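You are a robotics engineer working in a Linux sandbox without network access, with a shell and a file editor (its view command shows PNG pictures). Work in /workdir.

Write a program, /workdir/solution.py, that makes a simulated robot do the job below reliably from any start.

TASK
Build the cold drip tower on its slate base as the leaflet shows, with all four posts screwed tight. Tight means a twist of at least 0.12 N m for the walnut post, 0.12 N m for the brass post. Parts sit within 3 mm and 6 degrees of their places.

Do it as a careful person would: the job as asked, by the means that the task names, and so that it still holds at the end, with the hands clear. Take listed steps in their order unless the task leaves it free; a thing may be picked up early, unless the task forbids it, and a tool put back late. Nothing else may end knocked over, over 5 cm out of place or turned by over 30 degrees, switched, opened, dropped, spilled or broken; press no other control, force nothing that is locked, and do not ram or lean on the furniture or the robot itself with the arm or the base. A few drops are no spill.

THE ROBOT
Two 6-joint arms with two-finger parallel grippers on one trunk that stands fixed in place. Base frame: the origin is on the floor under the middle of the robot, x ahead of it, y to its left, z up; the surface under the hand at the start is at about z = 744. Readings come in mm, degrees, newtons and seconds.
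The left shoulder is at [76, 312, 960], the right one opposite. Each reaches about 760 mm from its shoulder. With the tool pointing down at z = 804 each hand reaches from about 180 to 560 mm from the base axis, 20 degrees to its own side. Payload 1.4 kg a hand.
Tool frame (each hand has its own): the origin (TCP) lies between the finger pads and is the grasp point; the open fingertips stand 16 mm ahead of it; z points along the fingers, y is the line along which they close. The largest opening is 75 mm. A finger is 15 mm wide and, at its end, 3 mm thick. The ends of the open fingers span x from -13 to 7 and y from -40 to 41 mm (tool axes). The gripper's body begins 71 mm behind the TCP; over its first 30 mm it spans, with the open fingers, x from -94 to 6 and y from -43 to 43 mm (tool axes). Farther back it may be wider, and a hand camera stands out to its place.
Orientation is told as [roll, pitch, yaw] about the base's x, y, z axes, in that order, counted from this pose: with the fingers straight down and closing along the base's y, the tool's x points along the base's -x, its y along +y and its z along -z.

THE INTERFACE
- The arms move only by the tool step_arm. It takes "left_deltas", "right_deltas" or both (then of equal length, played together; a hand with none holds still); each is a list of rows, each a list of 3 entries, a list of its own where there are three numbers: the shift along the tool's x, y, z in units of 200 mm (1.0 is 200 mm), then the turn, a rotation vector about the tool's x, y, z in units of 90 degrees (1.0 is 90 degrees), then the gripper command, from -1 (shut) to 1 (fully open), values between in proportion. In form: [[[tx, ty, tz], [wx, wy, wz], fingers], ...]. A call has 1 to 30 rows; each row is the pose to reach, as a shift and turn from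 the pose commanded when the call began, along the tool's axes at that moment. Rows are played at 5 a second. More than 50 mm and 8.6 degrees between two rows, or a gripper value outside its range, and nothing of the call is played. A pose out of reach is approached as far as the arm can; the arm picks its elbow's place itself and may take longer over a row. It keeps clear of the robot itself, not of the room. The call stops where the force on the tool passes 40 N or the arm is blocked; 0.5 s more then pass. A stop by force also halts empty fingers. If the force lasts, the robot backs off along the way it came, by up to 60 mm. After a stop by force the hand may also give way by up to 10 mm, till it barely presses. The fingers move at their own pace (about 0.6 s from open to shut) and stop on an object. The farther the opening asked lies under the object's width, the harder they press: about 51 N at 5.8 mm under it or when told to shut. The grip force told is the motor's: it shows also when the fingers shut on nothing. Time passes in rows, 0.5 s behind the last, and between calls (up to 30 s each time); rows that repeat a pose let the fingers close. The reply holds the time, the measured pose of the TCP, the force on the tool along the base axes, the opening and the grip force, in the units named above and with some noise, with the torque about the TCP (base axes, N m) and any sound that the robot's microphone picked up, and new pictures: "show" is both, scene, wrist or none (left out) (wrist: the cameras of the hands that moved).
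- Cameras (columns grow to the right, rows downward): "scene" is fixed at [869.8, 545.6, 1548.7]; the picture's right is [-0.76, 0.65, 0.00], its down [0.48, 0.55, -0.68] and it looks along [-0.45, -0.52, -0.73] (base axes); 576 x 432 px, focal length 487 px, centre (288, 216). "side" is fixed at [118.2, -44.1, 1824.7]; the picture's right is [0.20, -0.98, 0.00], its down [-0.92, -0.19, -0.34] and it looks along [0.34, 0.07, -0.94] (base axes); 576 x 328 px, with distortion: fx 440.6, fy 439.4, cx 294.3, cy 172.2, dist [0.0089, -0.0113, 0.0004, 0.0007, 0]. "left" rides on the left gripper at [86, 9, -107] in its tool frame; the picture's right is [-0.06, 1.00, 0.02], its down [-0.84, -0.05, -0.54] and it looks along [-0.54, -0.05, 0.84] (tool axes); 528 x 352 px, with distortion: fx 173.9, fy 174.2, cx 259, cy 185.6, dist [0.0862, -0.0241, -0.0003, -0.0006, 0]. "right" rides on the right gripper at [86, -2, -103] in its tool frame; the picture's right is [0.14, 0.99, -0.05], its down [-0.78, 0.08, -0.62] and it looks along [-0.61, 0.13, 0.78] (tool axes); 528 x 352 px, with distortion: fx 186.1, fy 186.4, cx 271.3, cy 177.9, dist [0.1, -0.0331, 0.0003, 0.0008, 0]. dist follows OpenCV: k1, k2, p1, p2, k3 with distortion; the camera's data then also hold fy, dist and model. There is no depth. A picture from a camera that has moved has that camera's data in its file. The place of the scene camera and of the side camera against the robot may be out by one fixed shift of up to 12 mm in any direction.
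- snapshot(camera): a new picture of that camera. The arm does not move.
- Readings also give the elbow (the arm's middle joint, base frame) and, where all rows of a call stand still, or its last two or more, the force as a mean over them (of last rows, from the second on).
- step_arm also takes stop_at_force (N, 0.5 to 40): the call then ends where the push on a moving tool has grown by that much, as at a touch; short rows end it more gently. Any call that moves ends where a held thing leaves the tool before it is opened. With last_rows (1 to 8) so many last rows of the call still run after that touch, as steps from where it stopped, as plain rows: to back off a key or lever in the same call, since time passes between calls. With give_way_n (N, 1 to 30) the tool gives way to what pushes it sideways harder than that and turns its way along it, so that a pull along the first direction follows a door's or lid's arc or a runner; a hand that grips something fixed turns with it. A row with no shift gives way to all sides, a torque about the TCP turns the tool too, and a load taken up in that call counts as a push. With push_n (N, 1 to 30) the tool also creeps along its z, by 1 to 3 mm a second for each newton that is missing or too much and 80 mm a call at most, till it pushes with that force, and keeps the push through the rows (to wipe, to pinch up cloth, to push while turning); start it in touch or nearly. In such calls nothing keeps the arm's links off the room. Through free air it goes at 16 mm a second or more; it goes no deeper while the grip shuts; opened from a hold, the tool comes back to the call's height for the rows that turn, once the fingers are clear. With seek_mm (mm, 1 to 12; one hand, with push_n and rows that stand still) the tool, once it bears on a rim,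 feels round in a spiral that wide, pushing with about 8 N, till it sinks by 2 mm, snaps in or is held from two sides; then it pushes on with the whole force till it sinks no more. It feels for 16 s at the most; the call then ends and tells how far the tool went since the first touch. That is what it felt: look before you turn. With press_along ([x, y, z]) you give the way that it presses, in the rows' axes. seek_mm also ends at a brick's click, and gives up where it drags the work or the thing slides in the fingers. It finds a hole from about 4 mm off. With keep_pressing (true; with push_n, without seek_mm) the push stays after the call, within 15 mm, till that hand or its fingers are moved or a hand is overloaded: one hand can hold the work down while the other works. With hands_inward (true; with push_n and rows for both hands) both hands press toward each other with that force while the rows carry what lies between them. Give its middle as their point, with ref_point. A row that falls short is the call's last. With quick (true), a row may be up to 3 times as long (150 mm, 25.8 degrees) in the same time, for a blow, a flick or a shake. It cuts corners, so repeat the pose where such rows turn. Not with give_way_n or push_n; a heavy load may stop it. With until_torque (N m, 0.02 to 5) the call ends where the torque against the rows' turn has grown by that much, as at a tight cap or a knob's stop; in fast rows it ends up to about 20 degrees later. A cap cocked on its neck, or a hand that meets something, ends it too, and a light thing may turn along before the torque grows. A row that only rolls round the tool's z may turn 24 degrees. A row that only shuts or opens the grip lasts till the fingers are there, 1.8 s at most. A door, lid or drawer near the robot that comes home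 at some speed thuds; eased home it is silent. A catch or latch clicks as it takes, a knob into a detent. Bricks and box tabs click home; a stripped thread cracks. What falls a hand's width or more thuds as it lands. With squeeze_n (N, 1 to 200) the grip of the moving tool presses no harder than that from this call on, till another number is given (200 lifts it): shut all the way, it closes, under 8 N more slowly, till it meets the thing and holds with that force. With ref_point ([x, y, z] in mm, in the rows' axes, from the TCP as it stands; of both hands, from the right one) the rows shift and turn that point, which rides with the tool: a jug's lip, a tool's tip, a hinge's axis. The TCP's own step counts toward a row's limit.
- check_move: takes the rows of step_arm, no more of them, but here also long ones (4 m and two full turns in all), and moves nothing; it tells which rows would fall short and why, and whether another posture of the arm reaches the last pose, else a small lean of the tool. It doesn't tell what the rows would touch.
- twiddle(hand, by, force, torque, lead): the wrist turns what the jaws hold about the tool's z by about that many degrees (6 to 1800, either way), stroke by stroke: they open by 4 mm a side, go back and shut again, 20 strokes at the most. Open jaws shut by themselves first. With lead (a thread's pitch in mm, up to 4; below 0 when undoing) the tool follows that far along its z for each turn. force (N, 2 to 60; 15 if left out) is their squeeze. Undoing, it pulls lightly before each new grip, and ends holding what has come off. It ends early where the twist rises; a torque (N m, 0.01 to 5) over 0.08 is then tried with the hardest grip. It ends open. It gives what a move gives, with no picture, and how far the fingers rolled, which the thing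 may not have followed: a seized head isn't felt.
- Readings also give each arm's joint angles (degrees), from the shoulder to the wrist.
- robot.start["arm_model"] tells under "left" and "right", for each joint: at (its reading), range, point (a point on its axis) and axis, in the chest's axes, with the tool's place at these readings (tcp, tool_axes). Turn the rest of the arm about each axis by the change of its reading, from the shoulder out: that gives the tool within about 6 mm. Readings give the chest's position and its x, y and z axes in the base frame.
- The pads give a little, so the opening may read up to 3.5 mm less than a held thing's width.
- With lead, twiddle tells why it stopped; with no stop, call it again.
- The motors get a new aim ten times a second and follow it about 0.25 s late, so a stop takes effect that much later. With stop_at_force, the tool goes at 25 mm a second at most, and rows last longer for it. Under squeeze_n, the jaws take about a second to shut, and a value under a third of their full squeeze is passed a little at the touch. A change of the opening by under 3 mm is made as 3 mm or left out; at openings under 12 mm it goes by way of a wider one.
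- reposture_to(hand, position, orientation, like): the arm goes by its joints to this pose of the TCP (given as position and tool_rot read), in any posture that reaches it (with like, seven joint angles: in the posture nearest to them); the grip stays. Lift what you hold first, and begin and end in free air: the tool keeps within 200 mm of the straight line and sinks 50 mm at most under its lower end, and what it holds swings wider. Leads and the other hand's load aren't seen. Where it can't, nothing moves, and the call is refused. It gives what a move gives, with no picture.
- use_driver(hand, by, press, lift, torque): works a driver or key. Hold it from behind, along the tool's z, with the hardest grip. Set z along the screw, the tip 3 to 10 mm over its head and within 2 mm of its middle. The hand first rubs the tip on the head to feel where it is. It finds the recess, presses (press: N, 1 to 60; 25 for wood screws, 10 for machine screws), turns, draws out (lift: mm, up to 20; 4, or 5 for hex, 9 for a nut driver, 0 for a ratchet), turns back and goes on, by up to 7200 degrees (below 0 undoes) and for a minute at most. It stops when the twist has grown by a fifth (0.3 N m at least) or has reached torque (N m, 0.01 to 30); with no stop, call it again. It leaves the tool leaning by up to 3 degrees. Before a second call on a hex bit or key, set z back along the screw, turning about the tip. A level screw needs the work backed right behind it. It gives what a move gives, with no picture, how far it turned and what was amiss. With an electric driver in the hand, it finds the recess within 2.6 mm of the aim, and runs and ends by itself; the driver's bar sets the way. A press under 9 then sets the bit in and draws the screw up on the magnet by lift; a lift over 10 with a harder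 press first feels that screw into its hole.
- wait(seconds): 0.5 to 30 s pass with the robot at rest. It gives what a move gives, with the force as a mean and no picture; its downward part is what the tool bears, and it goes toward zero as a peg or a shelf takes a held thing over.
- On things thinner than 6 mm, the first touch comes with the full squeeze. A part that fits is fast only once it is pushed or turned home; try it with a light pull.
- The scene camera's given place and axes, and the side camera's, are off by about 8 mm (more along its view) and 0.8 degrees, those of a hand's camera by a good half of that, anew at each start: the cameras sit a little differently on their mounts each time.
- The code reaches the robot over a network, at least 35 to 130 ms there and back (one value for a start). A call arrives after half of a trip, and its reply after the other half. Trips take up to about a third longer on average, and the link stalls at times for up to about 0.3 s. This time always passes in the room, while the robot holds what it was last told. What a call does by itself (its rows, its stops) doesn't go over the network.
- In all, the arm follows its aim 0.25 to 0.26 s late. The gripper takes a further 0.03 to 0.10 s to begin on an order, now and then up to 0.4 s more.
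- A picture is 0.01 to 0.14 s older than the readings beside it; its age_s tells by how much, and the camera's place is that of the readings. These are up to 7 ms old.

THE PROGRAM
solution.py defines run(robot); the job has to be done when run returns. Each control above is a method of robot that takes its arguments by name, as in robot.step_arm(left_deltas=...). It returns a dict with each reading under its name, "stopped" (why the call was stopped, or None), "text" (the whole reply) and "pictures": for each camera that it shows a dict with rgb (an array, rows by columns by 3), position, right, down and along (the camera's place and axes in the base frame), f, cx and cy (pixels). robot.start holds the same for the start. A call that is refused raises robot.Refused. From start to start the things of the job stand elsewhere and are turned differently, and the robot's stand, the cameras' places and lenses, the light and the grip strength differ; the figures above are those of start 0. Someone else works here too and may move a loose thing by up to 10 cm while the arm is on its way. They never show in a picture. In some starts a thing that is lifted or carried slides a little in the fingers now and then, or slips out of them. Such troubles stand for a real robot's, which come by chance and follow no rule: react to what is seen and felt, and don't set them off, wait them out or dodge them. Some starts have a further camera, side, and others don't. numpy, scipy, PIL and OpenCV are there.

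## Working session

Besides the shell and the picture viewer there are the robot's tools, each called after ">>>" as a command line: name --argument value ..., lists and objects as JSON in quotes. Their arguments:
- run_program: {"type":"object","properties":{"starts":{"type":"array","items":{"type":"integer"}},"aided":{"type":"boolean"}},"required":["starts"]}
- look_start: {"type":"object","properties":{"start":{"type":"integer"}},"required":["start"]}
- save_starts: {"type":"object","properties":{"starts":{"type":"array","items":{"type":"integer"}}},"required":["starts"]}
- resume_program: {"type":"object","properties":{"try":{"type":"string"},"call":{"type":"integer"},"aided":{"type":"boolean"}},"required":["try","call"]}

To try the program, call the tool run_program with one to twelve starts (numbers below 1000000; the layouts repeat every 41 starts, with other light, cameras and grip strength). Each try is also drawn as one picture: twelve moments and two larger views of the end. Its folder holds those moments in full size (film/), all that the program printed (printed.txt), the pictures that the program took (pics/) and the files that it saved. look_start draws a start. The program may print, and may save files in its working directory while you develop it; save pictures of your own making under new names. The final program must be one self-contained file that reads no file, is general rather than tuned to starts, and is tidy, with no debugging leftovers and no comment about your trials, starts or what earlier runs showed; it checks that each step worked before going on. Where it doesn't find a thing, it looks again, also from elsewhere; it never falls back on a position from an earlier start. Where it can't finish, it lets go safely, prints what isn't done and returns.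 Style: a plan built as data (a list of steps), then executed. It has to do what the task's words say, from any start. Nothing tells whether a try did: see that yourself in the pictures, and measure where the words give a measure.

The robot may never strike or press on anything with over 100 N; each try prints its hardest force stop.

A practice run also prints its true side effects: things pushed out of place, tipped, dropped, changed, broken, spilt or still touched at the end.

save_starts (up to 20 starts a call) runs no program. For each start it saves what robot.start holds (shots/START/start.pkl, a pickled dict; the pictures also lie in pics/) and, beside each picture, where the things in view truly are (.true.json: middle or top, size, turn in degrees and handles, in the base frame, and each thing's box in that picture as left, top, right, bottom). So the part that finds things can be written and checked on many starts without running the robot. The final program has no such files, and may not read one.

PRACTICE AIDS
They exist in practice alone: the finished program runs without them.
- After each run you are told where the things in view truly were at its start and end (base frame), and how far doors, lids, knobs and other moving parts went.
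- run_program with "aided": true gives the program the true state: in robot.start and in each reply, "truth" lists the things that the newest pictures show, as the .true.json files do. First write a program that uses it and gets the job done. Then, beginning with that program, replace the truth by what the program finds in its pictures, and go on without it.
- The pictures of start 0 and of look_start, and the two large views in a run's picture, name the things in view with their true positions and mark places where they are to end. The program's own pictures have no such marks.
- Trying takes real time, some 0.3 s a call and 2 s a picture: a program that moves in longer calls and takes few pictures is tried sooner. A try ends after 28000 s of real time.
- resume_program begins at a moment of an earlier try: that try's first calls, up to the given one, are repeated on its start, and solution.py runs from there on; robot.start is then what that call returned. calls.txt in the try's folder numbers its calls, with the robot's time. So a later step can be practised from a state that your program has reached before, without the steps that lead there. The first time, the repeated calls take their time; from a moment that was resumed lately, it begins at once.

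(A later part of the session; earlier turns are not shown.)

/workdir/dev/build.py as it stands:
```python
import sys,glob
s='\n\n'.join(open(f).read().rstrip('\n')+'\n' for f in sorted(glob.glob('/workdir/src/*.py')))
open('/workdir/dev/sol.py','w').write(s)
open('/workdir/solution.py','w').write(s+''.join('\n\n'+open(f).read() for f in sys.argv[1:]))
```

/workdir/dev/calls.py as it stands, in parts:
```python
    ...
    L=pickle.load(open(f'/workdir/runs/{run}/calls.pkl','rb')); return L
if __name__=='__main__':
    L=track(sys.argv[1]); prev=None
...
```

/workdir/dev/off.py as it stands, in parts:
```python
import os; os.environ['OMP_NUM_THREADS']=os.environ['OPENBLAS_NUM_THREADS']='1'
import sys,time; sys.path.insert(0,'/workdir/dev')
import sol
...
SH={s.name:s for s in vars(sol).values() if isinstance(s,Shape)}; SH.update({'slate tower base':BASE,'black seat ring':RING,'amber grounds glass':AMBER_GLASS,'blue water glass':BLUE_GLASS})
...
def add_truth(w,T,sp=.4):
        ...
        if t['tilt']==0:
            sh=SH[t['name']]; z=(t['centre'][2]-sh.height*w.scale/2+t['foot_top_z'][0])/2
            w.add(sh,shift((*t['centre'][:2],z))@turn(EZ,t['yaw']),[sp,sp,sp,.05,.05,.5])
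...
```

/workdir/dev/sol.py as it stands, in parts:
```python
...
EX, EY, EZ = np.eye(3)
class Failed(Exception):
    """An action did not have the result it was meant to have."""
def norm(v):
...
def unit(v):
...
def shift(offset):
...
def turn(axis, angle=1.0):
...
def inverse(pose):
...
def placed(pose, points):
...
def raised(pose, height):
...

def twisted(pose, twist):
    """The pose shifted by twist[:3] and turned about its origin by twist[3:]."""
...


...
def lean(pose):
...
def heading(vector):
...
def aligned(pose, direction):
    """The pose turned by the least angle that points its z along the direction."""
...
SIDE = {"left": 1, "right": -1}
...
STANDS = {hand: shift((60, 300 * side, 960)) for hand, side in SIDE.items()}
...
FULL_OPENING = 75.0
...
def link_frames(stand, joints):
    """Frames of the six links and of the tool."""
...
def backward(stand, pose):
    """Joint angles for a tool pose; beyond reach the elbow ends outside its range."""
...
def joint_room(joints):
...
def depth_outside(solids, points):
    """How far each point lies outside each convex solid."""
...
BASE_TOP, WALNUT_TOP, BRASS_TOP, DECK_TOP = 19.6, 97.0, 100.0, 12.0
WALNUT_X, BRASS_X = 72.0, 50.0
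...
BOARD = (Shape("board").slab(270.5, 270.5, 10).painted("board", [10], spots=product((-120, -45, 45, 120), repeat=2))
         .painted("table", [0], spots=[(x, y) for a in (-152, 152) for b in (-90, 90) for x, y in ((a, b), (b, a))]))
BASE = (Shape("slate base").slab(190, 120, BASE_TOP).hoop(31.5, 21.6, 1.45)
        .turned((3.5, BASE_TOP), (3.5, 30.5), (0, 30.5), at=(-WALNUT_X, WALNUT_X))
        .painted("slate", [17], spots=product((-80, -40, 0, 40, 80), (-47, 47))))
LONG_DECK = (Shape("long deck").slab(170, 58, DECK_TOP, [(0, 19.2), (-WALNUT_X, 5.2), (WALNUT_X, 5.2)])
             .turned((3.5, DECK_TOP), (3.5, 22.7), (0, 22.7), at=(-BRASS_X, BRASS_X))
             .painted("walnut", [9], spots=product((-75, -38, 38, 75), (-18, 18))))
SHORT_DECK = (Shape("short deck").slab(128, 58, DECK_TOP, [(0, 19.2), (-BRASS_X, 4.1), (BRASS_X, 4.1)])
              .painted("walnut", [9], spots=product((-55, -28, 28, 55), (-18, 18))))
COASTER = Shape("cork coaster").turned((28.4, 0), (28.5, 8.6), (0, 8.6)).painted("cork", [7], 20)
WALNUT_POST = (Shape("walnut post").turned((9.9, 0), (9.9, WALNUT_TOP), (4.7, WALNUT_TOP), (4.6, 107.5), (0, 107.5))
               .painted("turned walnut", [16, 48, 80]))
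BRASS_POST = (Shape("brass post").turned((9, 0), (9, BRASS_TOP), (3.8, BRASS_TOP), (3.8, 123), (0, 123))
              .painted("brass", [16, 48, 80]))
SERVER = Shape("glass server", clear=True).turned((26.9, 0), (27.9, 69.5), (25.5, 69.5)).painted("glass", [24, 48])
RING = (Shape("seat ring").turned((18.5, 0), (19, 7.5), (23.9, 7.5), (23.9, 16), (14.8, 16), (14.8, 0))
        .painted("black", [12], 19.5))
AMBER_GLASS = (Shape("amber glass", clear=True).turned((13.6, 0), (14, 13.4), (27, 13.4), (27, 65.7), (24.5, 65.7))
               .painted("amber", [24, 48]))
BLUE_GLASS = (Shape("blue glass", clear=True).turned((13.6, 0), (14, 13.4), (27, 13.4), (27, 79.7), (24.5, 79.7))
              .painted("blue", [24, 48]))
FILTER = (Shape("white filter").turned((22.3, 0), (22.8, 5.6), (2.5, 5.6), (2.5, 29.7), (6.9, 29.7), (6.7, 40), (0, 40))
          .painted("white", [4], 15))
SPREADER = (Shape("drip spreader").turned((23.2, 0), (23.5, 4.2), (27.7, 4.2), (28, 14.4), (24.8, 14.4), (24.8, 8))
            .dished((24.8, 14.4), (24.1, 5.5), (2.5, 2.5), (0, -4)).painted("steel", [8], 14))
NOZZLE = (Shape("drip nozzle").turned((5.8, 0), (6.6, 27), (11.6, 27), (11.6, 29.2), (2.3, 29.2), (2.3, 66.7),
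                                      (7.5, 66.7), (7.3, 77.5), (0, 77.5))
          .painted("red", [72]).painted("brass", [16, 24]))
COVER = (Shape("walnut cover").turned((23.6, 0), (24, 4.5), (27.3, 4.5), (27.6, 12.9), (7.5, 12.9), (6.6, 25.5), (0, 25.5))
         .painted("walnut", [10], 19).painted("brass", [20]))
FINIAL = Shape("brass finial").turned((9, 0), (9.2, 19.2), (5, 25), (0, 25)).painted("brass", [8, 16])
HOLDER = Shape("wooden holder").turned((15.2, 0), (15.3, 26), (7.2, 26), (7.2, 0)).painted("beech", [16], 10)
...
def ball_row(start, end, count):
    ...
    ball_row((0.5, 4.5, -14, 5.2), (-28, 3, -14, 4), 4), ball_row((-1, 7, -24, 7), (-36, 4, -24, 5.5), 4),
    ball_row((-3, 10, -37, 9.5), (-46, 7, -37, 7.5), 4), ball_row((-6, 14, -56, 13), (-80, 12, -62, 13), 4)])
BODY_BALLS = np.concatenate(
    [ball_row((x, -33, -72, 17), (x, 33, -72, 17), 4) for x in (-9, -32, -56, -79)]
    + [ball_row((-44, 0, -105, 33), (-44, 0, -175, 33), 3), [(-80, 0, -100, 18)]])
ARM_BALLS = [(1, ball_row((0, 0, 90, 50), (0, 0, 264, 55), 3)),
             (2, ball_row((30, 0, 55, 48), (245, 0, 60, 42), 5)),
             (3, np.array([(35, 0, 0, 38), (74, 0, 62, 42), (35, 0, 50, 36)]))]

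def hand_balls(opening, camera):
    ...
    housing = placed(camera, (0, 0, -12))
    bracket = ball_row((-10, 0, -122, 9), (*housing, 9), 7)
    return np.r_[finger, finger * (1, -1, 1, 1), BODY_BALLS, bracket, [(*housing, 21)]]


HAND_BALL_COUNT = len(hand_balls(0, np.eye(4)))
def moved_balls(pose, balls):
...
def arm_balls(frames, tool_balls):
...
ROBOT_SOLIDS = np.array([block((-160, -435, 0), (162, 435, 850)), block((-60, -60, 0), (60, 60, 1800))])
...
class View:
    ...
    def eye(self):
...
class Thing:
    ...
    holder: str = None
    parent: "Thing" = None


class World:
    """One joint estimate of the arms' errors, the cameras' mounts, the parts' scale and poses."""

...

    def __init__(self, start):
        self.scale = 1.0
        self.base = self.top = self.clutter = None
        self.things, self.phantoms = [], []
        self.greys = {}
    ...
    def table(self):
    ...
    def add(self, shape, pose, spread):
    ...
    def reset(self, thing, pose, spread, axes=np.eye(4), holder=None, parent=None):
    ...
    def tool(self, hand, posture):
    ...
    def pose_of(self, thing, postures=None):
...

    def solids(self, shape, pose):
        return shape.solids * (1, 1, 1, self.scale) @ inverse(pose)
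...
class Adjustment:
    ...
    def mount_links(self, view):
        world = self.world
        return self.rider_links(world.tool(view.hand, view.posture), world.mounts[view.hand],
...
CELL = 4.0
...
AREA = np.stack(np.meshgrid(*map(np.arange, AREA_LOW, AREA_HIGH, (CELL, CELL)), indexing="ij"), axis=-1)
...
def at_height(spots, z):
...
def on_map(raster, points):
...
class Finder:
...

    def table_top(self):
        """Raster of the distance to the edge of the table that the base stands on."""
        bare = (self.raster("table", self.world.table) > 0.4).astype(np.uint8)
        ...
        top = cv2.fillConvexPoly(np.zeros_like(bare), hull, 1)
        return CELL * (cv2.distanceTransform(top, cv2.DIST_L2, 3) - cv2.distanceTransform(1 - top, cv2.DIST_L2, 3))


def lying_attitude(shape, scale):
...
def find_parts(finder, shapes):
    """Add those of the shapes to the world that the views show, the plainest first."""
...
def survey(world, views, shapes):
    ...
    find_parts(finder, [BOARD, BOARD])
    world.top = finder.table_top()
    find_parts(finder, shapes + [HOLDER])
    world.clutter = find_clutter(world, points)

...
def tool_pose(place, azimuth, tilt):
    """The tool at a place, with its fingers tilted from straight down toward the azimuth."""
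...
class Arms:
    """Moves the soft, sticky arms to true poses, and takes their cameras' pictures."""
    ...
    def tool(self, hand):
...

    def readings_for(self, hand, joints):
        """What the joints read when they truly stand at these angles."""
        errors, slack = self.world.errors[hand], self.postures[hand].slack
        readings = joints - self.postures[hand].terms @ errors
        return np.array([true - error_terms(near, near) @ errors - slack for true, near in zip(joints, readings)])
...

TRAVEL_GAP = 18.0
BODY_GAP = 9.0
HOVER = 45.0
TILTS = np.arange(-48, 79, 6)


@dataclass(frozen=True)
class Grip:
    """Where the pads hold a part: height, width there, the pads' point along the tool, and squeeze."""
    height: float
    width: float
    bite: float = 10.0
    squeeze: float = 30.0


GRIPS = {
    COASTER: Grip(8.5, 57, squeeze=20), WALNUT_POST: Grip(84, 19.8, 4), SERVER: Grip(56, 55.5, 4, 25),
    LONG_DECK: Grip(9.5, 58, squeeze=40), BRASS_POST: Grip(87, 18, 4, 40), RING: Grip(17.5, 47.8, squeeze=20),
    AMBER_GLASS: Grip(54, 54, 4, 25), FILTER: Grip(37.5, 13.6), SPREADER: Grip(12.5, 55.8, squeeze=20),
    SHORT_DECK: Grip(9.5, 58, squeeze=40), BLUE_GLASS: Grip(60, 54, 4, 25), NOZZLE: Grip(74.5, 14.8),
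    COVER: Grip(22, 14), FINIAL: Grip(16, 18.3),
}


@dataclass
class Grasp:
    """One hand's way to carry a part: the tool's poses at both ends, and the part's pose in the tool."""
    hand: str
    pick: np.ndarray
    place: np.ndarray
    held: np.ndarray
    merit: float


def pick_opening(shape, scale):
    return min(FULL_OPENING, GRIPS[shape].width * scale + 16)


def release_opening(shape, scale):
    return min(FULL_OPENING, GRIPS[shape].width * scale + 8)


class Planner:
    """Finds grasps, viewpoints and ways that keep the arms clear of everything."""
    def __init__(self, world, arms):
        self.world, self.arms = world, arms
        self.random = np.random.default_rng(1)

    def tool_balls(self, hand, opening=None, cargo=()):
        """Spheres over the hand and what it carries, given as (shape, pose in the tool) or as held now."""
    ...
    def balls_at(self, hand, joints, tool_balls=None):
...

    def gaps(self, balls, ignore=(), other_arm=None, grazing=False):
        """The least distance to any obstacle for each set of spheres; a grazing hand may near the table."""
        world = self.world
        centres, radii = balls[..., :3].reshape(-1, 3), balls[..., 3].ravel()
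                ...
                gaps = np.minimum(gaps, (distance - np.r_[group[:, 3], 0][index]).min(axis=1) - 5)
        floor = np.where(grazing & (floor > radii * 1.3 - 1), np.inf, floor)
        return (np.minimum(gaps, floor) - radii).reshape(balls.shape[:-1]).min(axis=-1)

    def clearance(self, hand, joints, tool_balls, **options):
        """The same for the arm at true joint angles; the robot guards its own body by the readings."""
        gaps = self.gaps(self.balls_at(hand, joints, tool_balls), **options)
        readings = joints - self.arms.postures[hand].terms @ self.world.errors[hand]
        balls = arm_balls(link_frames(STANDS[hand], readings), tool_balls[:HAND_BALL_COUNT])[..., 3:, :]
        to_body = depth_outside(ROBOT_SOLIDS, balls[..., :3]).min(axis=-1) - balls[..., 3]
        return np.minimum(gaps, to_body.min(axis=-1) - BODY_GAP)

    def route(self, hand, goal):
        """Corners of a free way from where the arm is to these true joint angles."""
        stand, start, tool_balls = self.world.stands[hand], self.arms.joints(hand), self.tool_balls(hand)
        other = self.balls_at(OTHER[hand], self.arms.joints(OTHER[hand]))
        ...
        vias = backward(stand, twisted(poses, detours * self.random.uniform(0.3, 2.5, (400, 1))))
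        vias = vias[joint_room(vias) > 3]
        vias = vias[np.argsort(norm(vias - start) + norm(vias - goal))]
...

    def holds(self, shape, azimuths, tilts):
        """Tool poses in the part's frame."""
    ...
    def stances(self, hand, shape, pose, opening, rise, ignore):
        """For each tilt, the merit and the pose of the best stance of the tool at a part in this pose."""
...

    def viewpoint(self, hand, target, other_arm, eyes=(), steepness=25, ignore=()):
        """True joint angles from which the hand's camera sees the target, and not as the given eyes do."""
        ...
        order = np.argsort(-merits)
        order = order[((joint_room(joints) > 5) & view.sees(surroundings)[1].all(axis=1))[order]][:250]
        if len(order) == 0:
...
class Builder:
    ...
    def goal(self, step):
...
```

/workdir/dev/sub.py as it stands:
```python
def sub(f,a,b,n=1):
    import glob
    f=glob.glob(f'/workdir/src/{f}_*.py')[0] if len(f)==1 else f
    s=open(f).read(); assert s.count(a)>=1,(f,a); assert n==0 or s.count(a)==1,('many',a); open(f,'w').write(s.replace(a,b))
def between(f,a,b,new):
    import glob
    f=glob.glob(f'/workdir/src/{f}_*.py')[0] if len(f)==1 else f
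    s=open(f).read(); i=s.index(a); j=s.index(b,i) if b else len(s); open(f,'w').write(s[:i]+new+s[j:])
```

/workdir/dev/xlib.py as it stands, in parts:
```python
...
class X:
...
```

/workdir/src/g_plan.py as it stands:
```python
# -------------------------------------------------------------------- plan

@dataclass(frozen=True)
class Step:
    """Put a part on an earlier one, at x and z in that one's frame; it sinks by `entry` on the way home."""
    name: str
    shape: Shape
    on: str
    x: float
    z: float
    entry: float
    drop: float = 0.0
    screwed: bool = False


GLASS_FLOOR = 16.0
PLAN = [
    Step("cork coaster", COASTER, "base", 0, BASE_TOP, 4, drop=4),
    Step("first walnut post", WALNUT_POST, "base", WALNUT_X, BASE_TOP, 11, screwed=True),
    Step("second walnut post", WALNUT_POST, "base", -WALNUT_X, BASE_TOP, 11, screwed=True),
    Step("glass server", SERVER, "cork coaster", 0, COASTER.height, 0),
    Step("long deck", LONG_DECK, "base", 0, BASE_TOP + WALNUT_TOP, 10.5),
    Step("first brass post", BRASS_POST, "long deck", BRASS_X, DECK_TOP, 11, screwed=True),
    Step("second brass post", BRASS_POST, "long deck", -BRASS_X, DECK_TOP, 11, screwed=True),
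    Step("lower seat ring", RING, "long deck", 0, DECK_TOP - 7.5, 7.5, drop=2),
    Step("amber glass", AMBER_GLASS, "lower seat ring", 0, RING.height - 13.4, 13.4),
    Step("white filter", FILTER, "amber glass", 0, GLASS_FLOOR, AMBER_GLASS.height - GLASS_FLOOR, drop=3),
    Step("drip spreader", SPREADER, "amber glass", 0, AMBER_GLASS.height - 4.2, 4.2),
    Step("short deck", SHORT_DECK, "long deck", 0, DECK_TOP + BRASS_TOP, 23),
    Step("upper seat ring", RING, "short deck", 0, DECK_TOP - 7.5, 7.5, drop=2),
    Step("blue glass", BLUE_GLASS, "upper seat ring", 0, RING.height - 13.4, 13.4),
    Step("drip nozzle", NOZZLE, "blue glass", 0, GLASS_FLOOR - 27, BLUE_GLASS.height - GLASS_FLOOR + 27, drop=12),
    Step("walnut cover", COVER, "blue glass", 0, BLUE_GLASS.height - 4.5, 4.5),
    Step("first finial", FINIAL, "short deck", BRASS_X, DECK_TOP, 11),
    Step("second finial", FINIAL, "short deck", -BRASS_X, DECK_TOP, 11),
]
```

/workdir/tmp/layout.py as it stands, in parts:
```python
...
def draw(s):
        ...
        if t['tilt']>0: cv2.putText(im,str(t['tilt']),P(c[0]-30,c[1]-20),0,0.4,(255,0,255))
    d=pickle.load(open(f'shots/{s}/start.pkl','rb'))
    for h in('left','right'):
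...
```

View /workdir/tmp/a.png

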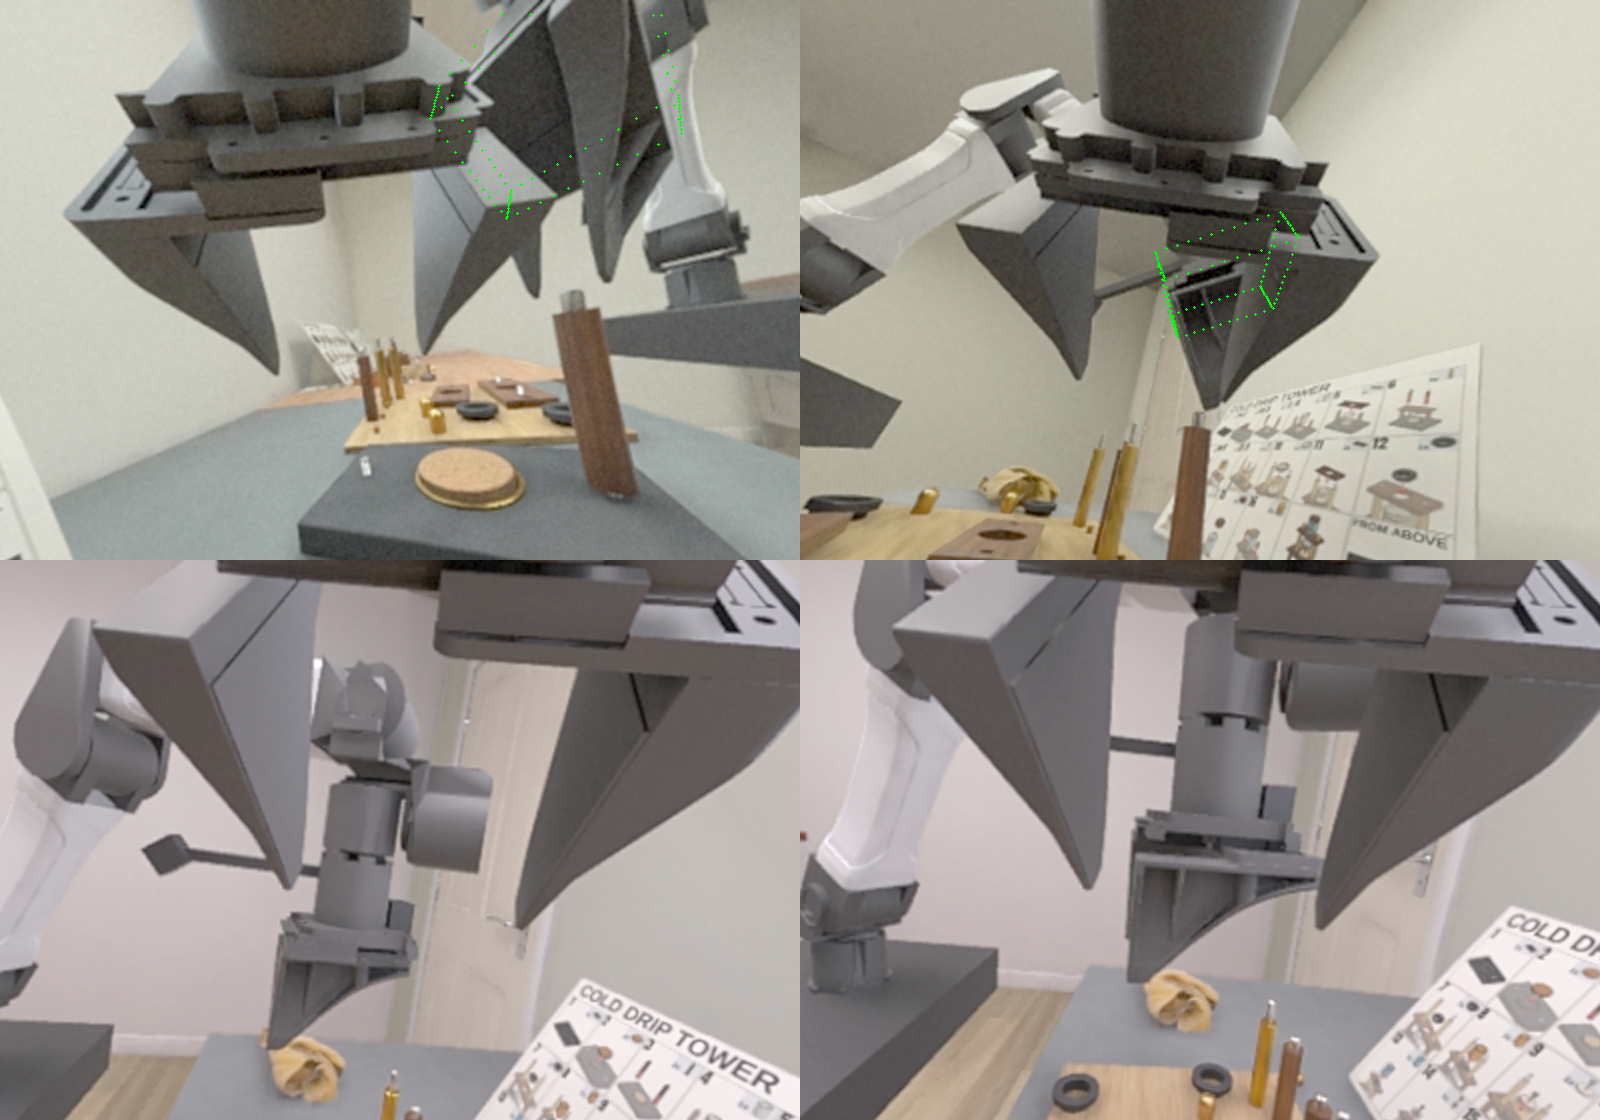

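```bash
cd /workdir && cp -r src tmp/src_ctx3 && cat > /tmp/e.py <<'E'
import sys; sys.path.insert(0,'/workdir/dev')
from sub import *
between('b','BODY_BALLS =','ARM_BALLS =','''BODY_BALLS = np.concatenate(
    [ball_row((x, -30, -74, 14), (x, 30, -74, 14), 4) for x in (-8, -80)]
    + [ball_row((-26, y, -74, 14), (-62, y, -74, 14), 3) for y in (-30, 30)]
    + [list(product((1, -89), (-38, 38), [-68], [7])), ball_row((-44, 0, -100, 31), (-44, 0, -180, 31), 4),
       [(-80, 0, -98, 16)]])
''')
sub('b','''ball_row((-3, 10, -37, 9.5), (-46, 7, -37, 7.5), 4), ball_row((-6, 14, -56, 13), (-80, 12, -62, 13), 4)])''','''ball_row((-3, 10, -37, 9.5), (-46, 7, -37, 7.5), 4), ball_row((-4, 15, -55, 11), (-82, 12, -60, 10), 5)])''')
sub('b','''    bracket = ball_row((-10, 0, -122, 9), (*housing, 9), 7)
    return np.r_[finger, finger * (1, -1, 1, 1), BODY_BALLS, bracket, [(*housing, 21)]]''','''    bracket = ball_row((-10, 0, -122, 6), (*housing, 6), 8)[:-1]
    return np.r_[finger, finger * (1, -1, 1, 1), BODY_BALLS, bracket, [(*housing, 18)]]''')

sub('c','''class World:
''','''@dataclass
class Seat:
    """Where a part is to stand: a pose on each of its supports.

    The part enters its fit at the height `entry` over that place, is free of
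    everything at `clear`, and may be let go at `drop`.
    """
    supports: list
    pose: np.ndarray
    entry: float = 0.0
    clear: float = 0.0
    drop: float = 0.0


class World:
''')
sub('c','''        self.base = self.top = self.clutter = None
''','''        self.base = self.top = self.bare = self.clutter = self.pegs = None
''')
sub('c','''    def solids(self, shape, pose):''','''    def goal(self, seat):
        """The upright pose of a seat; between two supports it lies along their line."""
        poses = [self.pose_of(support) @ seat.pose for support in seat.supports]
        if len(poses) == 1:
            return aligned(poses[0], EZ)
        return shift(np.mean(poses, axis=0)[:3, 3]) @ turn(EZ, heading((poses[0] - poses[1])[:3, 3]))

    def solids(self, shape, pose):''')

sub('d','''    def table_top(self):
        """Raster of the distance to the edge of the table that the base stands on."""''','''    def table_top(self):
        """Rasters of the distance to the table's edge, and to the nearest spot that is not bare table."""''')
sub('d','''        return CELL * (cv2.distanceTransform(top, cv2.DIST_L2, 3) - cv2.distanceTransform(1 - top, cv2.DIST_L2, 3))
''','''        inside, beyond, free = (CELL * cv2.distanceTransform(mask, cv2.DIST_L2, 3) for mask in (top, 1 - top, bare * top))
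        return inside - beyond, free
''')
sub('d','''    world.top = finder.table_top()
    find_parts(finder, shapes + [HOLDER])
''','''    world.top, world.bare = finder.table_top()
    find_parts(finder, shapes + [HOLDER])
    world.pegs = np.array([t.pose[:2, 3] for t in world.things if t.shape in (WALNUT_POST, BRASS_POST, FINIAL)])
''')

between('f','TRAVEL_GAP = ','class Planner','''TRAVEL_GAP = 18.0
BODY_GAP = 3.0
HOVER = 45.0
APPROACH = 20.0
PICK_SPARE, RELEASE_SPARE = 16.0, 8.0
TILTS = np.arange(-36, 91, 6)


@dataclass(frozen=True)
class Grip:
    """Where the pads hold a part, its width there, the pads' point along the tool, and the squeeze."""
    height: float
    width: float
    bite: float = 10.0
    squeeze: float = 30.0
    ahead: float = 0.0
    aside: float = 0.0
    cost: float = 0.0

    def opening(self, scale, spare):
        return min(FULL_OPENING, self.width * scale + spare)

    def holds(self, scale, tilts):
        """The tool's pose in the part's frame, for each tilt."""
        return tool_pose(np.array([self.ahead, self.aside, self.height]) * scale, 0, tilts) @ shift(-EZ * self.bite)


DECK_GRIPS = [Grip(9.5, 58, squeeze=50, ahead=x, cost=abs(x) / 2) for x in (0, -20, 20, -40, 40)]
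GRIPS = {
    COASTER: [Grip(8.5, 57, squeeze=20)],
    WALNUT_POST: [Grip(84, 19.8, 4), Grip(70, 19.8, 11, cost=10)],
    SERVER: [Grip(56, 55.5, 4, 25)],
    LONG_DECK: DECK_GRIPS,
    BRASS_POST: [Grip(87, 18, 4, 50), Grip(70, 18, 11, 50, cost=10)],
    RING: [Grip(15.5, 47.8, squeeze=20)] + [Grip(15.5, 10, squeeze=20, ahead=-1.5, aside=y, cost=3) for y in (-19, 19)],
    AMBER_GLASS: [Grip(54, 54, 4, 25), Grip(60, 54, 8, 25, cost=3)],
    FILTER: [Grip(37.5, 13.6), Grip(35, 13.6, 13, cost=10)],
    SPREADER: [Grip(12.5, 55.8, squeeze=20)],
    SHORT_DECK: DECK_GRIPS,
    BLUE_GLASS: [Grip(60, 54, 4, 25)],
    NOZZLE: [Grip(74.5, 14.8), Grip(72, 14.8, 13, cost=10)],
    COVER: [Grip(22, 14)],
    FINIAL: [Grip(16, 18.3), Grip(14, 18.3, 13, cost=10)],
}


@dataclass
class Grasp:
    """One hand's way to take a part: the tool's pose in the part's frame, and the seat it leads to."""
    thing: Thing
    hand: str
    grip: Grip
    hold: np.ndarray
    seat: Seat
    merit: float


''')
between('f','    def gaps(','        world = self.world','''    def gaps(self, balls, ignore=(), other_arm=None, grazing=False):
        """The least distance to any obstacle for each set of spheres; grazing fingers may touch the table."""
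''')
sub('f','''grazing & (floor > radii * 1.3 - 1)''','''grazing & (floor > radii * 1.5 - 3)''')
between('f','    def clearance(','    def route','''    def clearance(self, hand, joints, tool_balls, **options):
        """The same for the arm at true joint angles; the robot's body counts both truly and as the joints read."""
        gaps = self.gaps(self.balls_at(hand, joints, tool_balls), **options)
        for angles in (joints, joints - self.arms.postures[hand].terms @ self.world.errors[hand]):
            balls = arm_balls(link_frames(STANDS[hand], angles), tool_balls[:HAND_BALL_COUNT])[..., 3:, :]
            to_body, near = np.full(balls.shape[:-1], np.inf), balls[..., 0] < 250
            to_body[near] = depth_outside(ROBOT_SOLIDS, balls[near, :3]).min(axis=-1) - balls[near, 3]
            gaps = np.minimum(gaps, to_body.min(axis=-1) - BODY_GAP)
        return gaps

''')
between('f','    def holds(self, shape','    def viewpoint','''    def stances(self, hand, thing, pose, holds, opening, rise):
        """For each hold, the merit and the pose of the tool's best stance at the thing in this pose."""
        tools = pose @ turn(EZ, np.arange(0, 360, 10 if thing.shape.round else 180)) @ holds[:, None]
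        joints = backward(self.world.stands[hand], lifted(tools[:, :, None], np.linspace(0, rise, int(rise / 25) + 2)))
        room = joint_room(joints).min(axis=-1)
        merits = np.full(room.shape, -np.inf)
        fit = (room > 4) & (tools[..., 2, 2] < 0.05)
        if fit.any():
            gaps = self.clearance(hand, joints[fit], self.tool_balls(hand, opening), ignore=[thing], grazing=True)
            gaps, wrist = gaps.min(axis=-1), np.abs(joints[fit][:, 0, 4:]).sum(axis=-1)
            merits[fit] = np.where(gaps > 0.5, -40 / np.clip(gaps, 0.5, 15) - 40 / room[fit] - wrist / 80, -np.inf)
        merits += self.whim * self.random.normal(size=merits.shape) - 20 * tools[..., 2, 1] ** 2
        return merits.max(axis=1), tools[np.arange(len(holds)), merits.argmax(axis=1)]

    def all_stances(self, thing, pose, spare, rise):
        """The same for each hand and grip, and each tilt."""
        scale = self.world.scale
        return map(np.array, zip(*[self.stances(hand, thing, pose, grip.holds(scale, TILTS), grip.opening(scale, spare), rise)
                                   for hand, grip in product(SIDE, GRIPS[thing.shape])]))

    def stance(self, thing, grip, seat):
        """The merit and the tool's pose for letting go of a held thing over a seat."""
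        merits, tools = self.stances(thing.holder, thing, raised(self.world.goal(seat), seat.drop), inverse(thing.pose)[None],
                                     grip.opening(self.world.scale, RELEASE_SPARE / 2), seat.clear + APPROACH - seat.drop)
        return merits[0], tools[0]

    def resting_places(self, thing):
        """Some free seats for a part on the table, the boards and the base."""
        world, shape, seats = self.world, thing.shape, []
        if shape is NOZZLE:
            return [Seat([t], np.eye(4), *[HOLDER.height * world.scale] * 2) for t in world.things if t.shape is HOLDER]
        slabs = [t for t in world.things if t.shape in (BASE, BOARD)]
        for support, height in [(world.base, 0)] + [(t, 2 * t.shape.box[2] * world.scale) for t in slabs]:
            spots = at_height(self.random.uniform((230, -330), (560, 330), (1500, 2)), support.pose[2, 3] + height)
            poses = shift(spots) @ turn(EZ, self.random.uniform(-90, 90, len(spots)))
            balls = moved_balls(poses, shape.balls() * world.scale)
            if height:
                extent = np.abs(placed(inverse(support.pose), balls[..., :3])[..., :2])
                free = (extent < support.shape.box[:2] * world.scale - 6).all(axis=(1, 2))
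            else:
                free = (on_map(world.bare, balls) > 12).all(axis=1)
            for peg in world.pegs:
                free &= (norm(balls[..., :2] - peg).min(axis=1) > 12) & (norm(spots[:, :2] - peg) > shape.radius)
            poses, balls = poses[free], balls[free]
            balls[..., 2] += 12
            poses = poses[self.gaps(balls, [thing]) > 9][:24]
            poses = poses[np.argsort(np.abs(poses[:, 1, 3]) * self.random.random(len(poses)))[:6]]
            seats += [Seat([support], inverse(support.pose) @ pose) for pose in poses]
        return seats

    def grasp(self, thing, seat, rise):
        """The best way to take a part to its seat, or else to a resting place from where that is easier."""
        kinds = list(product(SIDE, GRIPS[thing.shape]))
        liking = -np.array([[grip.cost] for _, grip in kinds]) - ((TILTS - 15) / 22) ** 2
        picks, tools = self.all_stances(thing, self.world.pose_of(thing), PICK_SPARE, rise)
        places, _ = self.all_stances(thing, raised(self.world.goal(seat), seat.drop), RELEASE_SPARE,
                                     seat.clear + APPROACH - seat.drop)
        merits, target = picks + places + liking, seat
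        if merits.max() < picks.max() + places.max() - 20:
            for rest in self.resting_places(thing):
                there, _ = self.all_stances(thing, self.world.goal(rest), PICK_SPARE, HOVER)
                detour = picks + there + liking + np.max(there + places + liking) - 8
                if detour.max() > merits.max():
                    merits, target = detour, rest
        best = np.unravel_index(merits.argmax(), merits.shape)
        return Grasp(thing, *kinds[best[0]], inverse(self.world.pose_of(thing)) @ tools[best], target, merits[best])

    def sweep(self, post, opening):
        """The hand and the holds, in clockwise order, of the best stroke for screwing a post."""
        tilts, best = np.arange(-12, 67, 6), (-np.inf,)
        holds = turn(EZ, np.arange(200, -201, -8)) @ GRIPS[post.shape][0].holds(self.world.scale, tilts)[:, None]
        tools = lifted((self.world.pose_of(post) @ holds)[:, :, None], np.array([0, HOVER + 10]))
        for hand in SIDE:
            joints = backward(self.world.stands[hand], tools)
            gaps = self.clearance(hand, joints, self.tool_balls(hand, opening), ignore=[post])
            fit = (joint_room(joints) > (8, 3)).all(axis=-1) & (gaps > 7).all(axis=-1)
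            for k, row in enumerate(fit):
                ends = np.flatnonzero(np.diff(np.r_[0, row, 0])).reshape(-1, 2)
                for first, last in ends[ends[:, 1] - ends[:, 0] > 5]:
                    best = max(best, (np.log(last - first) - abs(tilts[k]) / 40, hand, k, first, last))
        if len(best) == 1:
            raise Failed(f"no hand can turn the {post.shape.name}")
        _, hand, k, first, last = best
        return hand, holds[k, first:last]

''')
sub('f','''        self.random = np.random.default_rng(1)
''','''        self.random = np.random.default_rng(1)
        self.whim = 0.0
''')
sub('a','''def twisted(pose, twist):''','''def lifted(tool, distance):
    """The tool moved upward as far as that can be done along its pads."""
    across = tool[..., :3, 1]
    return shift(unit(EZ - across * across[..., 2:]) * np.asarray(distance)[..., None]) @ tool


def twisted(pose, twist):''')
open('/workdir/src/g_plan.py','w').write('''# -------------------------------------------------------------------- plan

@dataclass(frozen=True)
class Step:
    """Put a part on earlier ones, at x and z in their frames; the other heights are those of a Seat."""
    name: str
    shape: Shape
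    on: list
    x: float
    z: float
    entry: float
    clear: float = 0.0
    drop: float = 0.0
    screwed: bool = False


GLASS_FLOOR = 16.0
PLAN = [
    Step("cork coaster", COASTER, ["base"], 0, BASE_TOP, 3.5, drop=4),
    Step("first walnut post", WALNUT_POST, ["base"], WALNUT_X, BASE_TOP, 11, screwed=True),
    Step("second walnut post", WALNUT_POST, ["base"], -WALNUT_X, BASE_TOP, 11, screwed=True),
    Step("glass server", SERVER, ["cork coaster"], 0, COASTER.height, 0),
    Step("long deck", LONG_DECK, ["first walnut post", "second walnut post"], 0, WALNUT_TOP, 10.5),
    Step("first brass post", BRASS_POST, ["long deck"], BRASS_X, DECK_TOP, 11, screwed=True),
    Step("second brass post", BRASS_POST, ["long deck"], -BRASS_X, DECK_TOP, 11, screwed=True),
    Step("lower seat ring", RING, ["long deck"], 0, DECK_TOP - 7.5, 7.5, drop=5),
    Step("amber glass", AMBER_GLASS, ["lower seat ring"], 0, RING.height - 13.4, 13.4),
    Step("white filter", FILTER, ["amber glass"], 0, GLASS_FLOOR, AMBER_GLASS.height - GLASS_FLOOR, drop=3),
    Step("drip spreader", SPREADER, ["amber glass"], 0, AMBER_GLASS.height - 4.2, 4.2, drop=3),
    Step("short deck", SHORT_DECK, ["first brass post", "second brass post"], 0, BRASS_TOP, 23),
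    Step("upper seat ring", RING, ["short deck"], 0, DECK_TOP - 7.5, 7.5, drop=5),
    Step("blue glass", BLUE_GLASS, ["upper seat ring"], 0, RING.height - 13.4, 13.4),
    Step("drip nozzle", NOZZLE, ["blue glass"], 0, GLASS_FLOOR - 27, 27, BLUE_GLASS.height - GLASS_FLOOR + 27, drop=12),
    Step("walnut cover", COVER, ["blue glass"], 0, BLUE_GLASS.height - 4.5, 4.5),
    Step("first finial", FINIAL, ["first brass post"], 0, BRASS_TOP + DECK_TOP, 11),
    Step("second finial", FINIAL, ["second brass post"], 0, BRASS_TOP + DECK_TOP, 11),
]
''')
E
python3 /tmp/e.py && python3 dev/build.py && cat > dev/t11.py <<'E'
from off import *
sys.path.insert(0,'tmp'); from truth import truth
from multiprocessing import Pool
class R: pass
def job(s):
    T=truth(s); st=pickle.load(open(f'shots/{s}/start.pkl','rb')); w=World(st); r=R(); r.start=st; A=Arms(r,w); P=Planner(w,A); t0=time.time()
    b=[t for t in T if 'base' in t['name']][0]; w.scale=b['size'][0]/190; w.clutter=cKDTree([[2000,0,0]])
    for t in [b]+[t for t in T if t is not b]:
        sh=SH[t['name']]; po=shift((*t['centre'][:2],t['centre'][2]-sh.height*w.scale/2))@turn(EZ,t['yaw'])
        if t['tilt']>60: po=shift((*t['centre'][:2],t['foot_top_z'][0]))@turn(EZ,t['yaw'])@lying_attitude(sh,w.scale)
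        th=w.add(sh,po,[1]*6)
    w.base=w.things[0]; built={'base':w.base}; out=f"{s} {b['centre'][:2]} {b['yaw']}:"; w.bare=np.full(AREA.shape[:2],99.); w.pegs=[]
    for grp in ((COASTER,SERVER,AMBER_GLASS,BLUE_GLASS,FILTER,SPREADER,NOZZLE,COVER),(RING,LONG_DECK,SHORT_DECK,FINIAL,WALNUT_POST)):
        c=np.array([t.pose[:2,3] for t in w.things if t.shape in grp]); w.add(BOARD,shift((*(c.min(0)+c.max(0))/2,w.table)),[1]*6)
    for t in list(w.things):
        if t.shape is NOZZLE: w.add(HOLDER,t.pose if lean(t.pose)<9 else shift((t.pose[0,3]+60,t.pose[1,3]-50,w.table+10)),[1]*6)
    for k in PLAN:
        c=[t for t in w.things if t.shape is k.shape and not t.parent]; S=w.scale
        seat=Seat([built[n] for n in k.on],shift(np.array((k.x,0,k.z))*S),k.entry*S,max(k.entry,k.clear)*S,k.drop); nm=k.shape.name.split()[1][:3]
        if c:
            g=max([P.grasp(t,seat,HOVER) for t in c],key=lambda g:g.merit); th=g.thing
            if g.merit==-np.inf:
                a=next(P.all_stances(th,th.pose,16,HOVER)).max(); p=next(P.all_stances(th,raised(w.goal(seat),k.drop),8,seat.clear+20-k.drop)).max()
                out+=f" [{nm} pick{a:.0f} place{p:.0f}]"
            elif g.merit<-40 or g.seat is not seat or g.grip.cost: out+=f" {nm}:{g.hand[0]}{180-lean(g.hold):.0f}{'R'*(g.seat is not seat)}{'g'*(g.grip.cost>0)}{g.merit:.0f}"
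        else: th=w.add(k.shape,np.eye(4),[1]*6)
        w.reset(th,inverse(w.base.pose)@w.goal(seat),[1]*6,parent=w.base); built[k.name]=th
        if k.screwed:
            try:
                h,H=P.sweep(th,42)
                if len(H)<14 or 180-lean(H[0])>31: out+=f' sw{len(H)*8-8}/{180-lean(H[0]):.0f}'
            except Failed: out+=' [sweep]'
    return out
if __name__=='__main__':
    for o in Pool(2).imap(job,[int(a) for a in sys.argv[1:]] or range(41)): print(o.replace('.0',''))
E
time python3 dev/t11.py
```

```text
0 [502, -83] -179: sw80/30 sw96/24 sw80/42 rin:r42g-16 fin:l90g-36
1 [348, -16] 95: [dec pick-inf place-4] rin:l0g-16 rin:r48g-17
2 [391, -4] -78: rin:l0g-17
3 [492, -71] 10: sw112/36 sw88/42 rin:l42g-16 dec:r42g-25 fin:l48R-138
4 [404, -29] -169: sw96/24 rin:r6g-18
5 [414, 50] 18: sw96/24 rin:l48g-18
6 [429, -3] -95: [dec pick-inf place-4] rin:l42g-19 rin:r42g-17
7 [432, -79] 92: sw96/30 rin:r42g-16 rin:r36g-16
8 [469, -55] 94: sw104/36 rin:l42g-18 dec:l48g-22 fin:l24R-28
9 [392, -120] 84: rin:r48g-18 fil:r6R-34
10 [461, -69] -95: [dec pick-inf place-5] rin:r48g-18
11 [376, 96] 92: rin:l6g-15
12 [394, -76] -15: rin:l42g-17
13 [402, -115] 160: rin:r48g-18 [noz pick-6 place-12] fin:l24R-39
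14 [312, 8] -179: dec:l42g-39 rin:l0g-15 cov:r6R-25
15 [427, 27] -96: rin:l0g-18 rin:l30g-18
16 [541, 116] 49: sw96/42 sw112/36 rin:l48g-18 gla:l24g-19 dec:l42R-44 [noz pick-3 place-16]
17 [436, 47] 175: dec:l6g-22 sw96/30 rin:l0g-16 dec:r12R-35 rin:l24g-18 [noz pick-inf place-12]
18 [342, 70] -96: [dec pick-inf place-4] rin:l0g-15
19 [472, 28] -29: sw104/36 sw104/48 rin:l42g-18 fin:l18R-34
20 [465, 15] -67: sw104/42 rin:l42g-17 fin:l18R-27
21 [496, 119] -92: rin:l48g-18
22 [441, -36] -10: sw96/36 rin:l42g-17 fin:l12R-55
23 [418, 79] -106: rin:l42g-17
24 [499, -74] -171: sw80/30 sw96/24 sw72/36 rin:l48g-19 [fin pick-3 place-10]
25 [530, -48] -7: sw96/42 [dec pick-inf place-4] sw96/54 sw96/30 rin:r48g-18 [fin pick-4 place-10]
26 [429, -20] 143: sw96/30 rin:l42g-17
27 [390, -56] -97: rin:r42g-16
28 [416, -78] 97: dec:r48g-42 rin:r48g-18
29 [394, -23] 49: sw96/24 rin:l42g-17 dec:l6R-27
30 [349, 53] -172: [dec pick-inf place-4] rin:l6g-15
31 [481, 35] -103: sw96/30 rin:r48g-18
32 [312, 63] -161: dec:l30g-45 rin:l0g-15
33 [470, -40] -169: sw96/30 sw88/36 rin:l48g-19 fin:l54g-61
34 [535, -10] -99: sw104/42 sw96/48 rin:l48g-17 gla:l66g-22 [dec pick-inf place-5] [noz pick-3 place-inf]
35 [404, -15] -1: rin:r0g-17
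36 [454, -11] -20: sw104/36 rin:l48g-20 fin:l18R-37
37 [449, -154] -4: rin:l42g-16 fin:l24R-54
38 [455, -42] -1: sw96/36 rin:l42g-16
39 [487, -22] -100: sw96/36 rin:l42g-16
40 [446, 39] 170: sw96/30 sw80/36 rin:r42g-16 fin:r48R-60
real	5m12.516s
user	9m51.720s
sys	0m21.698s
```

```bash
cd /workdir && cat > /tmp/e.py <<'E'
import sys; sys.path.insert(0,'/workdir/dev')
from sub import *
sub('f','''DECK_GRIPS = [Grip(9.5, 58, squeeze=50, ahead=x, cost=abs(x) / 2) for x in (0, -20, 20, -40, 40)]''','''DECK_GRIPS = ([Grip(9.5, 58, squeeze=50, ahead=x, cost=abs(x) / 2) for x in (0, -22, 22)]
              + [Grip(8.5, 10.5, squeeze=50, aside=y, cost=8) for y in (-24, 24)])''')
sub('f','APPROACH = 20.0','APPROACH = 16.0')
between('f','    def stances(','        merits = np.full','''    def room(self, hand, joints):
        """How far the joints are from their ends, both truly and as they read."""
        return np.minimum(joint_room(joints), joint_room(joints - self.arms.offsets(hand)))

    def stances(self, hand, thing, place, holds, opening):
        """For each hold, the merit and the tool's way out of the best stance at a seat, or where the thing is."""
        world = self.world
        pose = raised(world.goal(place), place.drop) if place else world.pose_of(thing)
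        tools = pose @ turn(EZ, np.arange(0, 360, 10 if thing.shape.round else 180)) @ holds[:, None]
        ways = way_out(tools, pose, place or thing.seat)
        joints = backward(world.stands[hand], ways)
        room = self.room(hand, joints).min(axis=-1)
''')
sub('f','fit = (room > 4) &','fit = (room > 2) &')
sub('f','''return merits.max(axis=1), tools[np''','''return merits.max(axis=1), ways[np''')
between('f','    def all_stances(','    def resting_places','''    def all_stances(self, thing, place, spare):
        """The same for each hand and grip, and each tilt."""
        scale = self.world.scale
        return map(np.array, zip(*[self.stances(hand, thing, place, grip.holds(scale, TILTS), grip.opening(scale, spare))
                                   for hand, grip in product(SIDE, GRIPS[thing.shape])]))

    def way_in(self, thing, seat):
        """The tool's poses that bring a held thing down to a seat, or None."""
        opening = self.arms.postures[thing.holder].opening + RELEASE_SPARE / 2
        merits, ways = self.stances(thing.holder, thing, seat, inverse(thing.pose)[None], opening)
        return ways[0, ::-1] if np.isfinite(merits[0]) else None

''')
between('f','    def grasp(','    def sweep','''    def grasp(self, thing, seat):
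        """The best way to take a part to its seat, or else to a resting place from where that is easier."""
        kinds = list(product(SIDE, GRIPS[thing.shape]))
        liking = -np.array([[grip.cost] for _, grip in kinds]) - ((TILTS - 15) / 22) ** 2
        picks, ways = self.all_stances(thing, None, PICK_SPARE)
        places, _ = self.all_stances(thing, seat, RELEASE_SPARE)
        merits, target = picks + places + liking, seat
        if merits.max() < picks.max() + places.max() - 20:
            for rest in self.resting_places(thing):
                there, _ = self.all_stances(thing, rest, PICK_SPARE)
                detour = picks + there + liking + np.max(there + places + liking) - 8
                if detour.max() > merits.max():
                    merits, target = detour, rest
        best = np.unravel_index(merits.argmax(), merits.shape)
        return Grasp(thing, *kinds[best[0]], inverse(self.world.pose_of(thing)) @ ways[best], target, merits[best])

''')
sub('f','''the tool's pose in the part's frame, and the seat it leads to."""''','''the tool's way out in the part's frame, and the seat that it leads to."""''')
sub('f','''    hold: np.ndarray
''','''    way: np.ndarray
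''')
sub('f','''class Planner:''','''def way_out(tools, pose, seat):
    """The poses by which each tool lifts a part; out of a deep seat it leans back, which saves reach."""
    if not seat:
        return lifted(tools[..., None, :, :], np.linspace(0, HOVER, 3))
    way = lifted(tools[..., None, :, :], np.linspace(0, seat.entry + APPROACH - seat.drop, 3))
    if seat.clear > seat.entry:
        foot = shift(pose[:3, 3])
        leaning = foot @ turn(tools[..., None, :3, 1], np.array([-8, -16, -28])) @ inverse(foot) @ tools[..., None, :, :]
        rises = np.linspace(seat.entry, seat.clear, 4)[1:] + APPROACH - seat.drop
        way = np.concatenate([way, raised(leaning, rises)], axis=-3)
    return way


class Planner:''')
sub('f','joints - self.arms.postures[hand].terms @ self.world.errors[hand]','joints - self.arms.offsets(hand)')
sub('f','(joint_room(joints) > (8, 3))','(self.room(hand, joints) > (5, 2))')
sub('f','joint_room(vias) > 3','self.room(hand, vias) > 3')
sub('f','(joint_room(joints) > 5)','(self.room(hand, joints) > 3)')
sub('e','''    def readings_for(self''','''    def offsets(self, hand):
        """How much the true joint angles exceed the readings."""
        return self.postures[hand].terms @ self.world.errors[hand]

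    def readings_for(self''')
sub('e','readings = joints - self.postures[hand].terms @ errors','readings = joints - self.offsets(hand)')
sub('c','''    parent: "Thing" = None
''','''    parent: "Thing" = None
    seat: "Seat" = None
''')
sub('g','drop=12','drop=17')
sub('g','DECK_TOP, 11),','DECK_TOP, 11, drop=3),',0)
f='/workdir/dev/t11.py'
sub(f,'P.grasp(t,seat,HOVER)','P.grasp(t,seat)')
between(f,'            if g.merit==-np.inf','            elif','''            if g.merit<-45:
                d=lambda M:' '.join(f'{h[0]}{TILTS[m>-30].min()}..{TILTS[m>-30].max()}' for h,m in zip(SIDE,M.reshape(2,-1,len(TILTS)).max(1)) if (m>-30).any())
                out+=f" [{nm} {g.merit:.0f} {th.pose[:2,3].round()} pick {d(next(P.all_stances(th,None,16)))} place {d(next(P.all_stances(th,seat,8)))}]"
''')
sub(f,'or g.grip.cost:','or g.grip.cost>3:')
E
python3 /tmp/e.py && python3 dev/build.py && time python3 dev/t11.py 1 3 6 10 13 16 17 18 22 24 25 30 33 34 37 40
```

```text
multiprocessing.pool.RemoteTraceback: 
"""
Traceback (most recent call last):
  File "/workdir/dev/t11.py", line 25, in job
    elif g.merit<-40 or g.seat is not seat or g.grip.cost>3: out+=f" {nm}:{g.hand[0]}{180-lean(g.hold):.0f}{'R'*(g.seat is not seat)}{'g'*(g.grip.cost>0)}{g.merit:.0f}"
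                                                                                               ^^^^^^
AttributeError: 'Grasp' object has no attribute 'hold'
"""

The above exception was the direct cause of the following exception:

Traceback (most recent call last):
  File "/workdir/dev/t11.py", line 35, in <module>
    for o in Pool(2).imap(job,[int(a) for a in sys.argv[1:]] or range(41)): print(o.replace('.0',''))
             ~~~~~~~~~~~~^^^^^^^^^^^^^^^^^^^^^^^^^^^^^^^^^^^^^^^^^^^^^^^^^
AttributeError: 'Grasp' object has no attribute 'hold'

real	0m2.258s
user	0m3.591s
sys	0m0.443s
```

```bash
cd /workdir && sed -i 's/lean(g.hold)/lean(g.way[0])/' dev/t11.py && time python3 dev/t11.py 1 3 6 10 13 16 17 18 22 24 25 30 33 34 37 40
```

```text
1 [348, -16] 95: dec:r18g-17
3 [492, -71] 10: sw112/36 sw88/42 dec:r42g-25 [fin -138 [518. 270.] pick l-36..54 place l66..90 r72..90]
6 [429, -3] -95: dec:r24g-17
10 [461, -69] -95: dec:l42g-20
13 [402, -115] 160: [noz -inf [ 183. -404.] pick r-36..12 place l42..66 r24..66] fin:l18R-39
16 [541, 116] 49: sw96/42 sw112/36 dec:l42R-44
17 [436, 47] 175: dec:l0g-21 sw96/30 dec:r12R-34 [noz -inf [ 568. -259.] pick  place l30..66 r36..66]
18 [342, 70] -96: dec:l6g-22
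22 [441, -36] -10: sw96/36 fin:l24R-44
24 [499, -74] -171: sw80/30 sw96/24 sw72/36 [fin -inf [567. 296.] pick l-36..48 place l66..90 r72..90]
25 [530, -48] -7: sw96/42 [dec -inf [364.  15.] pick  place l30..90 r18..90] sw96/54 sw96/30 [fin -inf [322. 281.] pick l-36..54 r36..48 place l72..90 r66..90]
30 [349, 53] -172: dec:r36g-17
33 [470, -40] -169: sw96/30 sw88/36 fin:l54g-44
34 [535, -10] -99: sw104/42 sw96/48 [dec -inf [362.  23.] pick  place l78..90 r48..90]
37 [449, -154] -4: [fin -48 [445. 171.] pick l-36..54 r-36..48 place l72..90 r-36..90]
40 [446, 39] 170: sw96/30 sw80/36 [fin -60 [459. -94.] pick l-36..48 r-36..48 place l72..90 r60..90]
real	2m28.248s
user	4m38.816s
sys	0m12.983s
```

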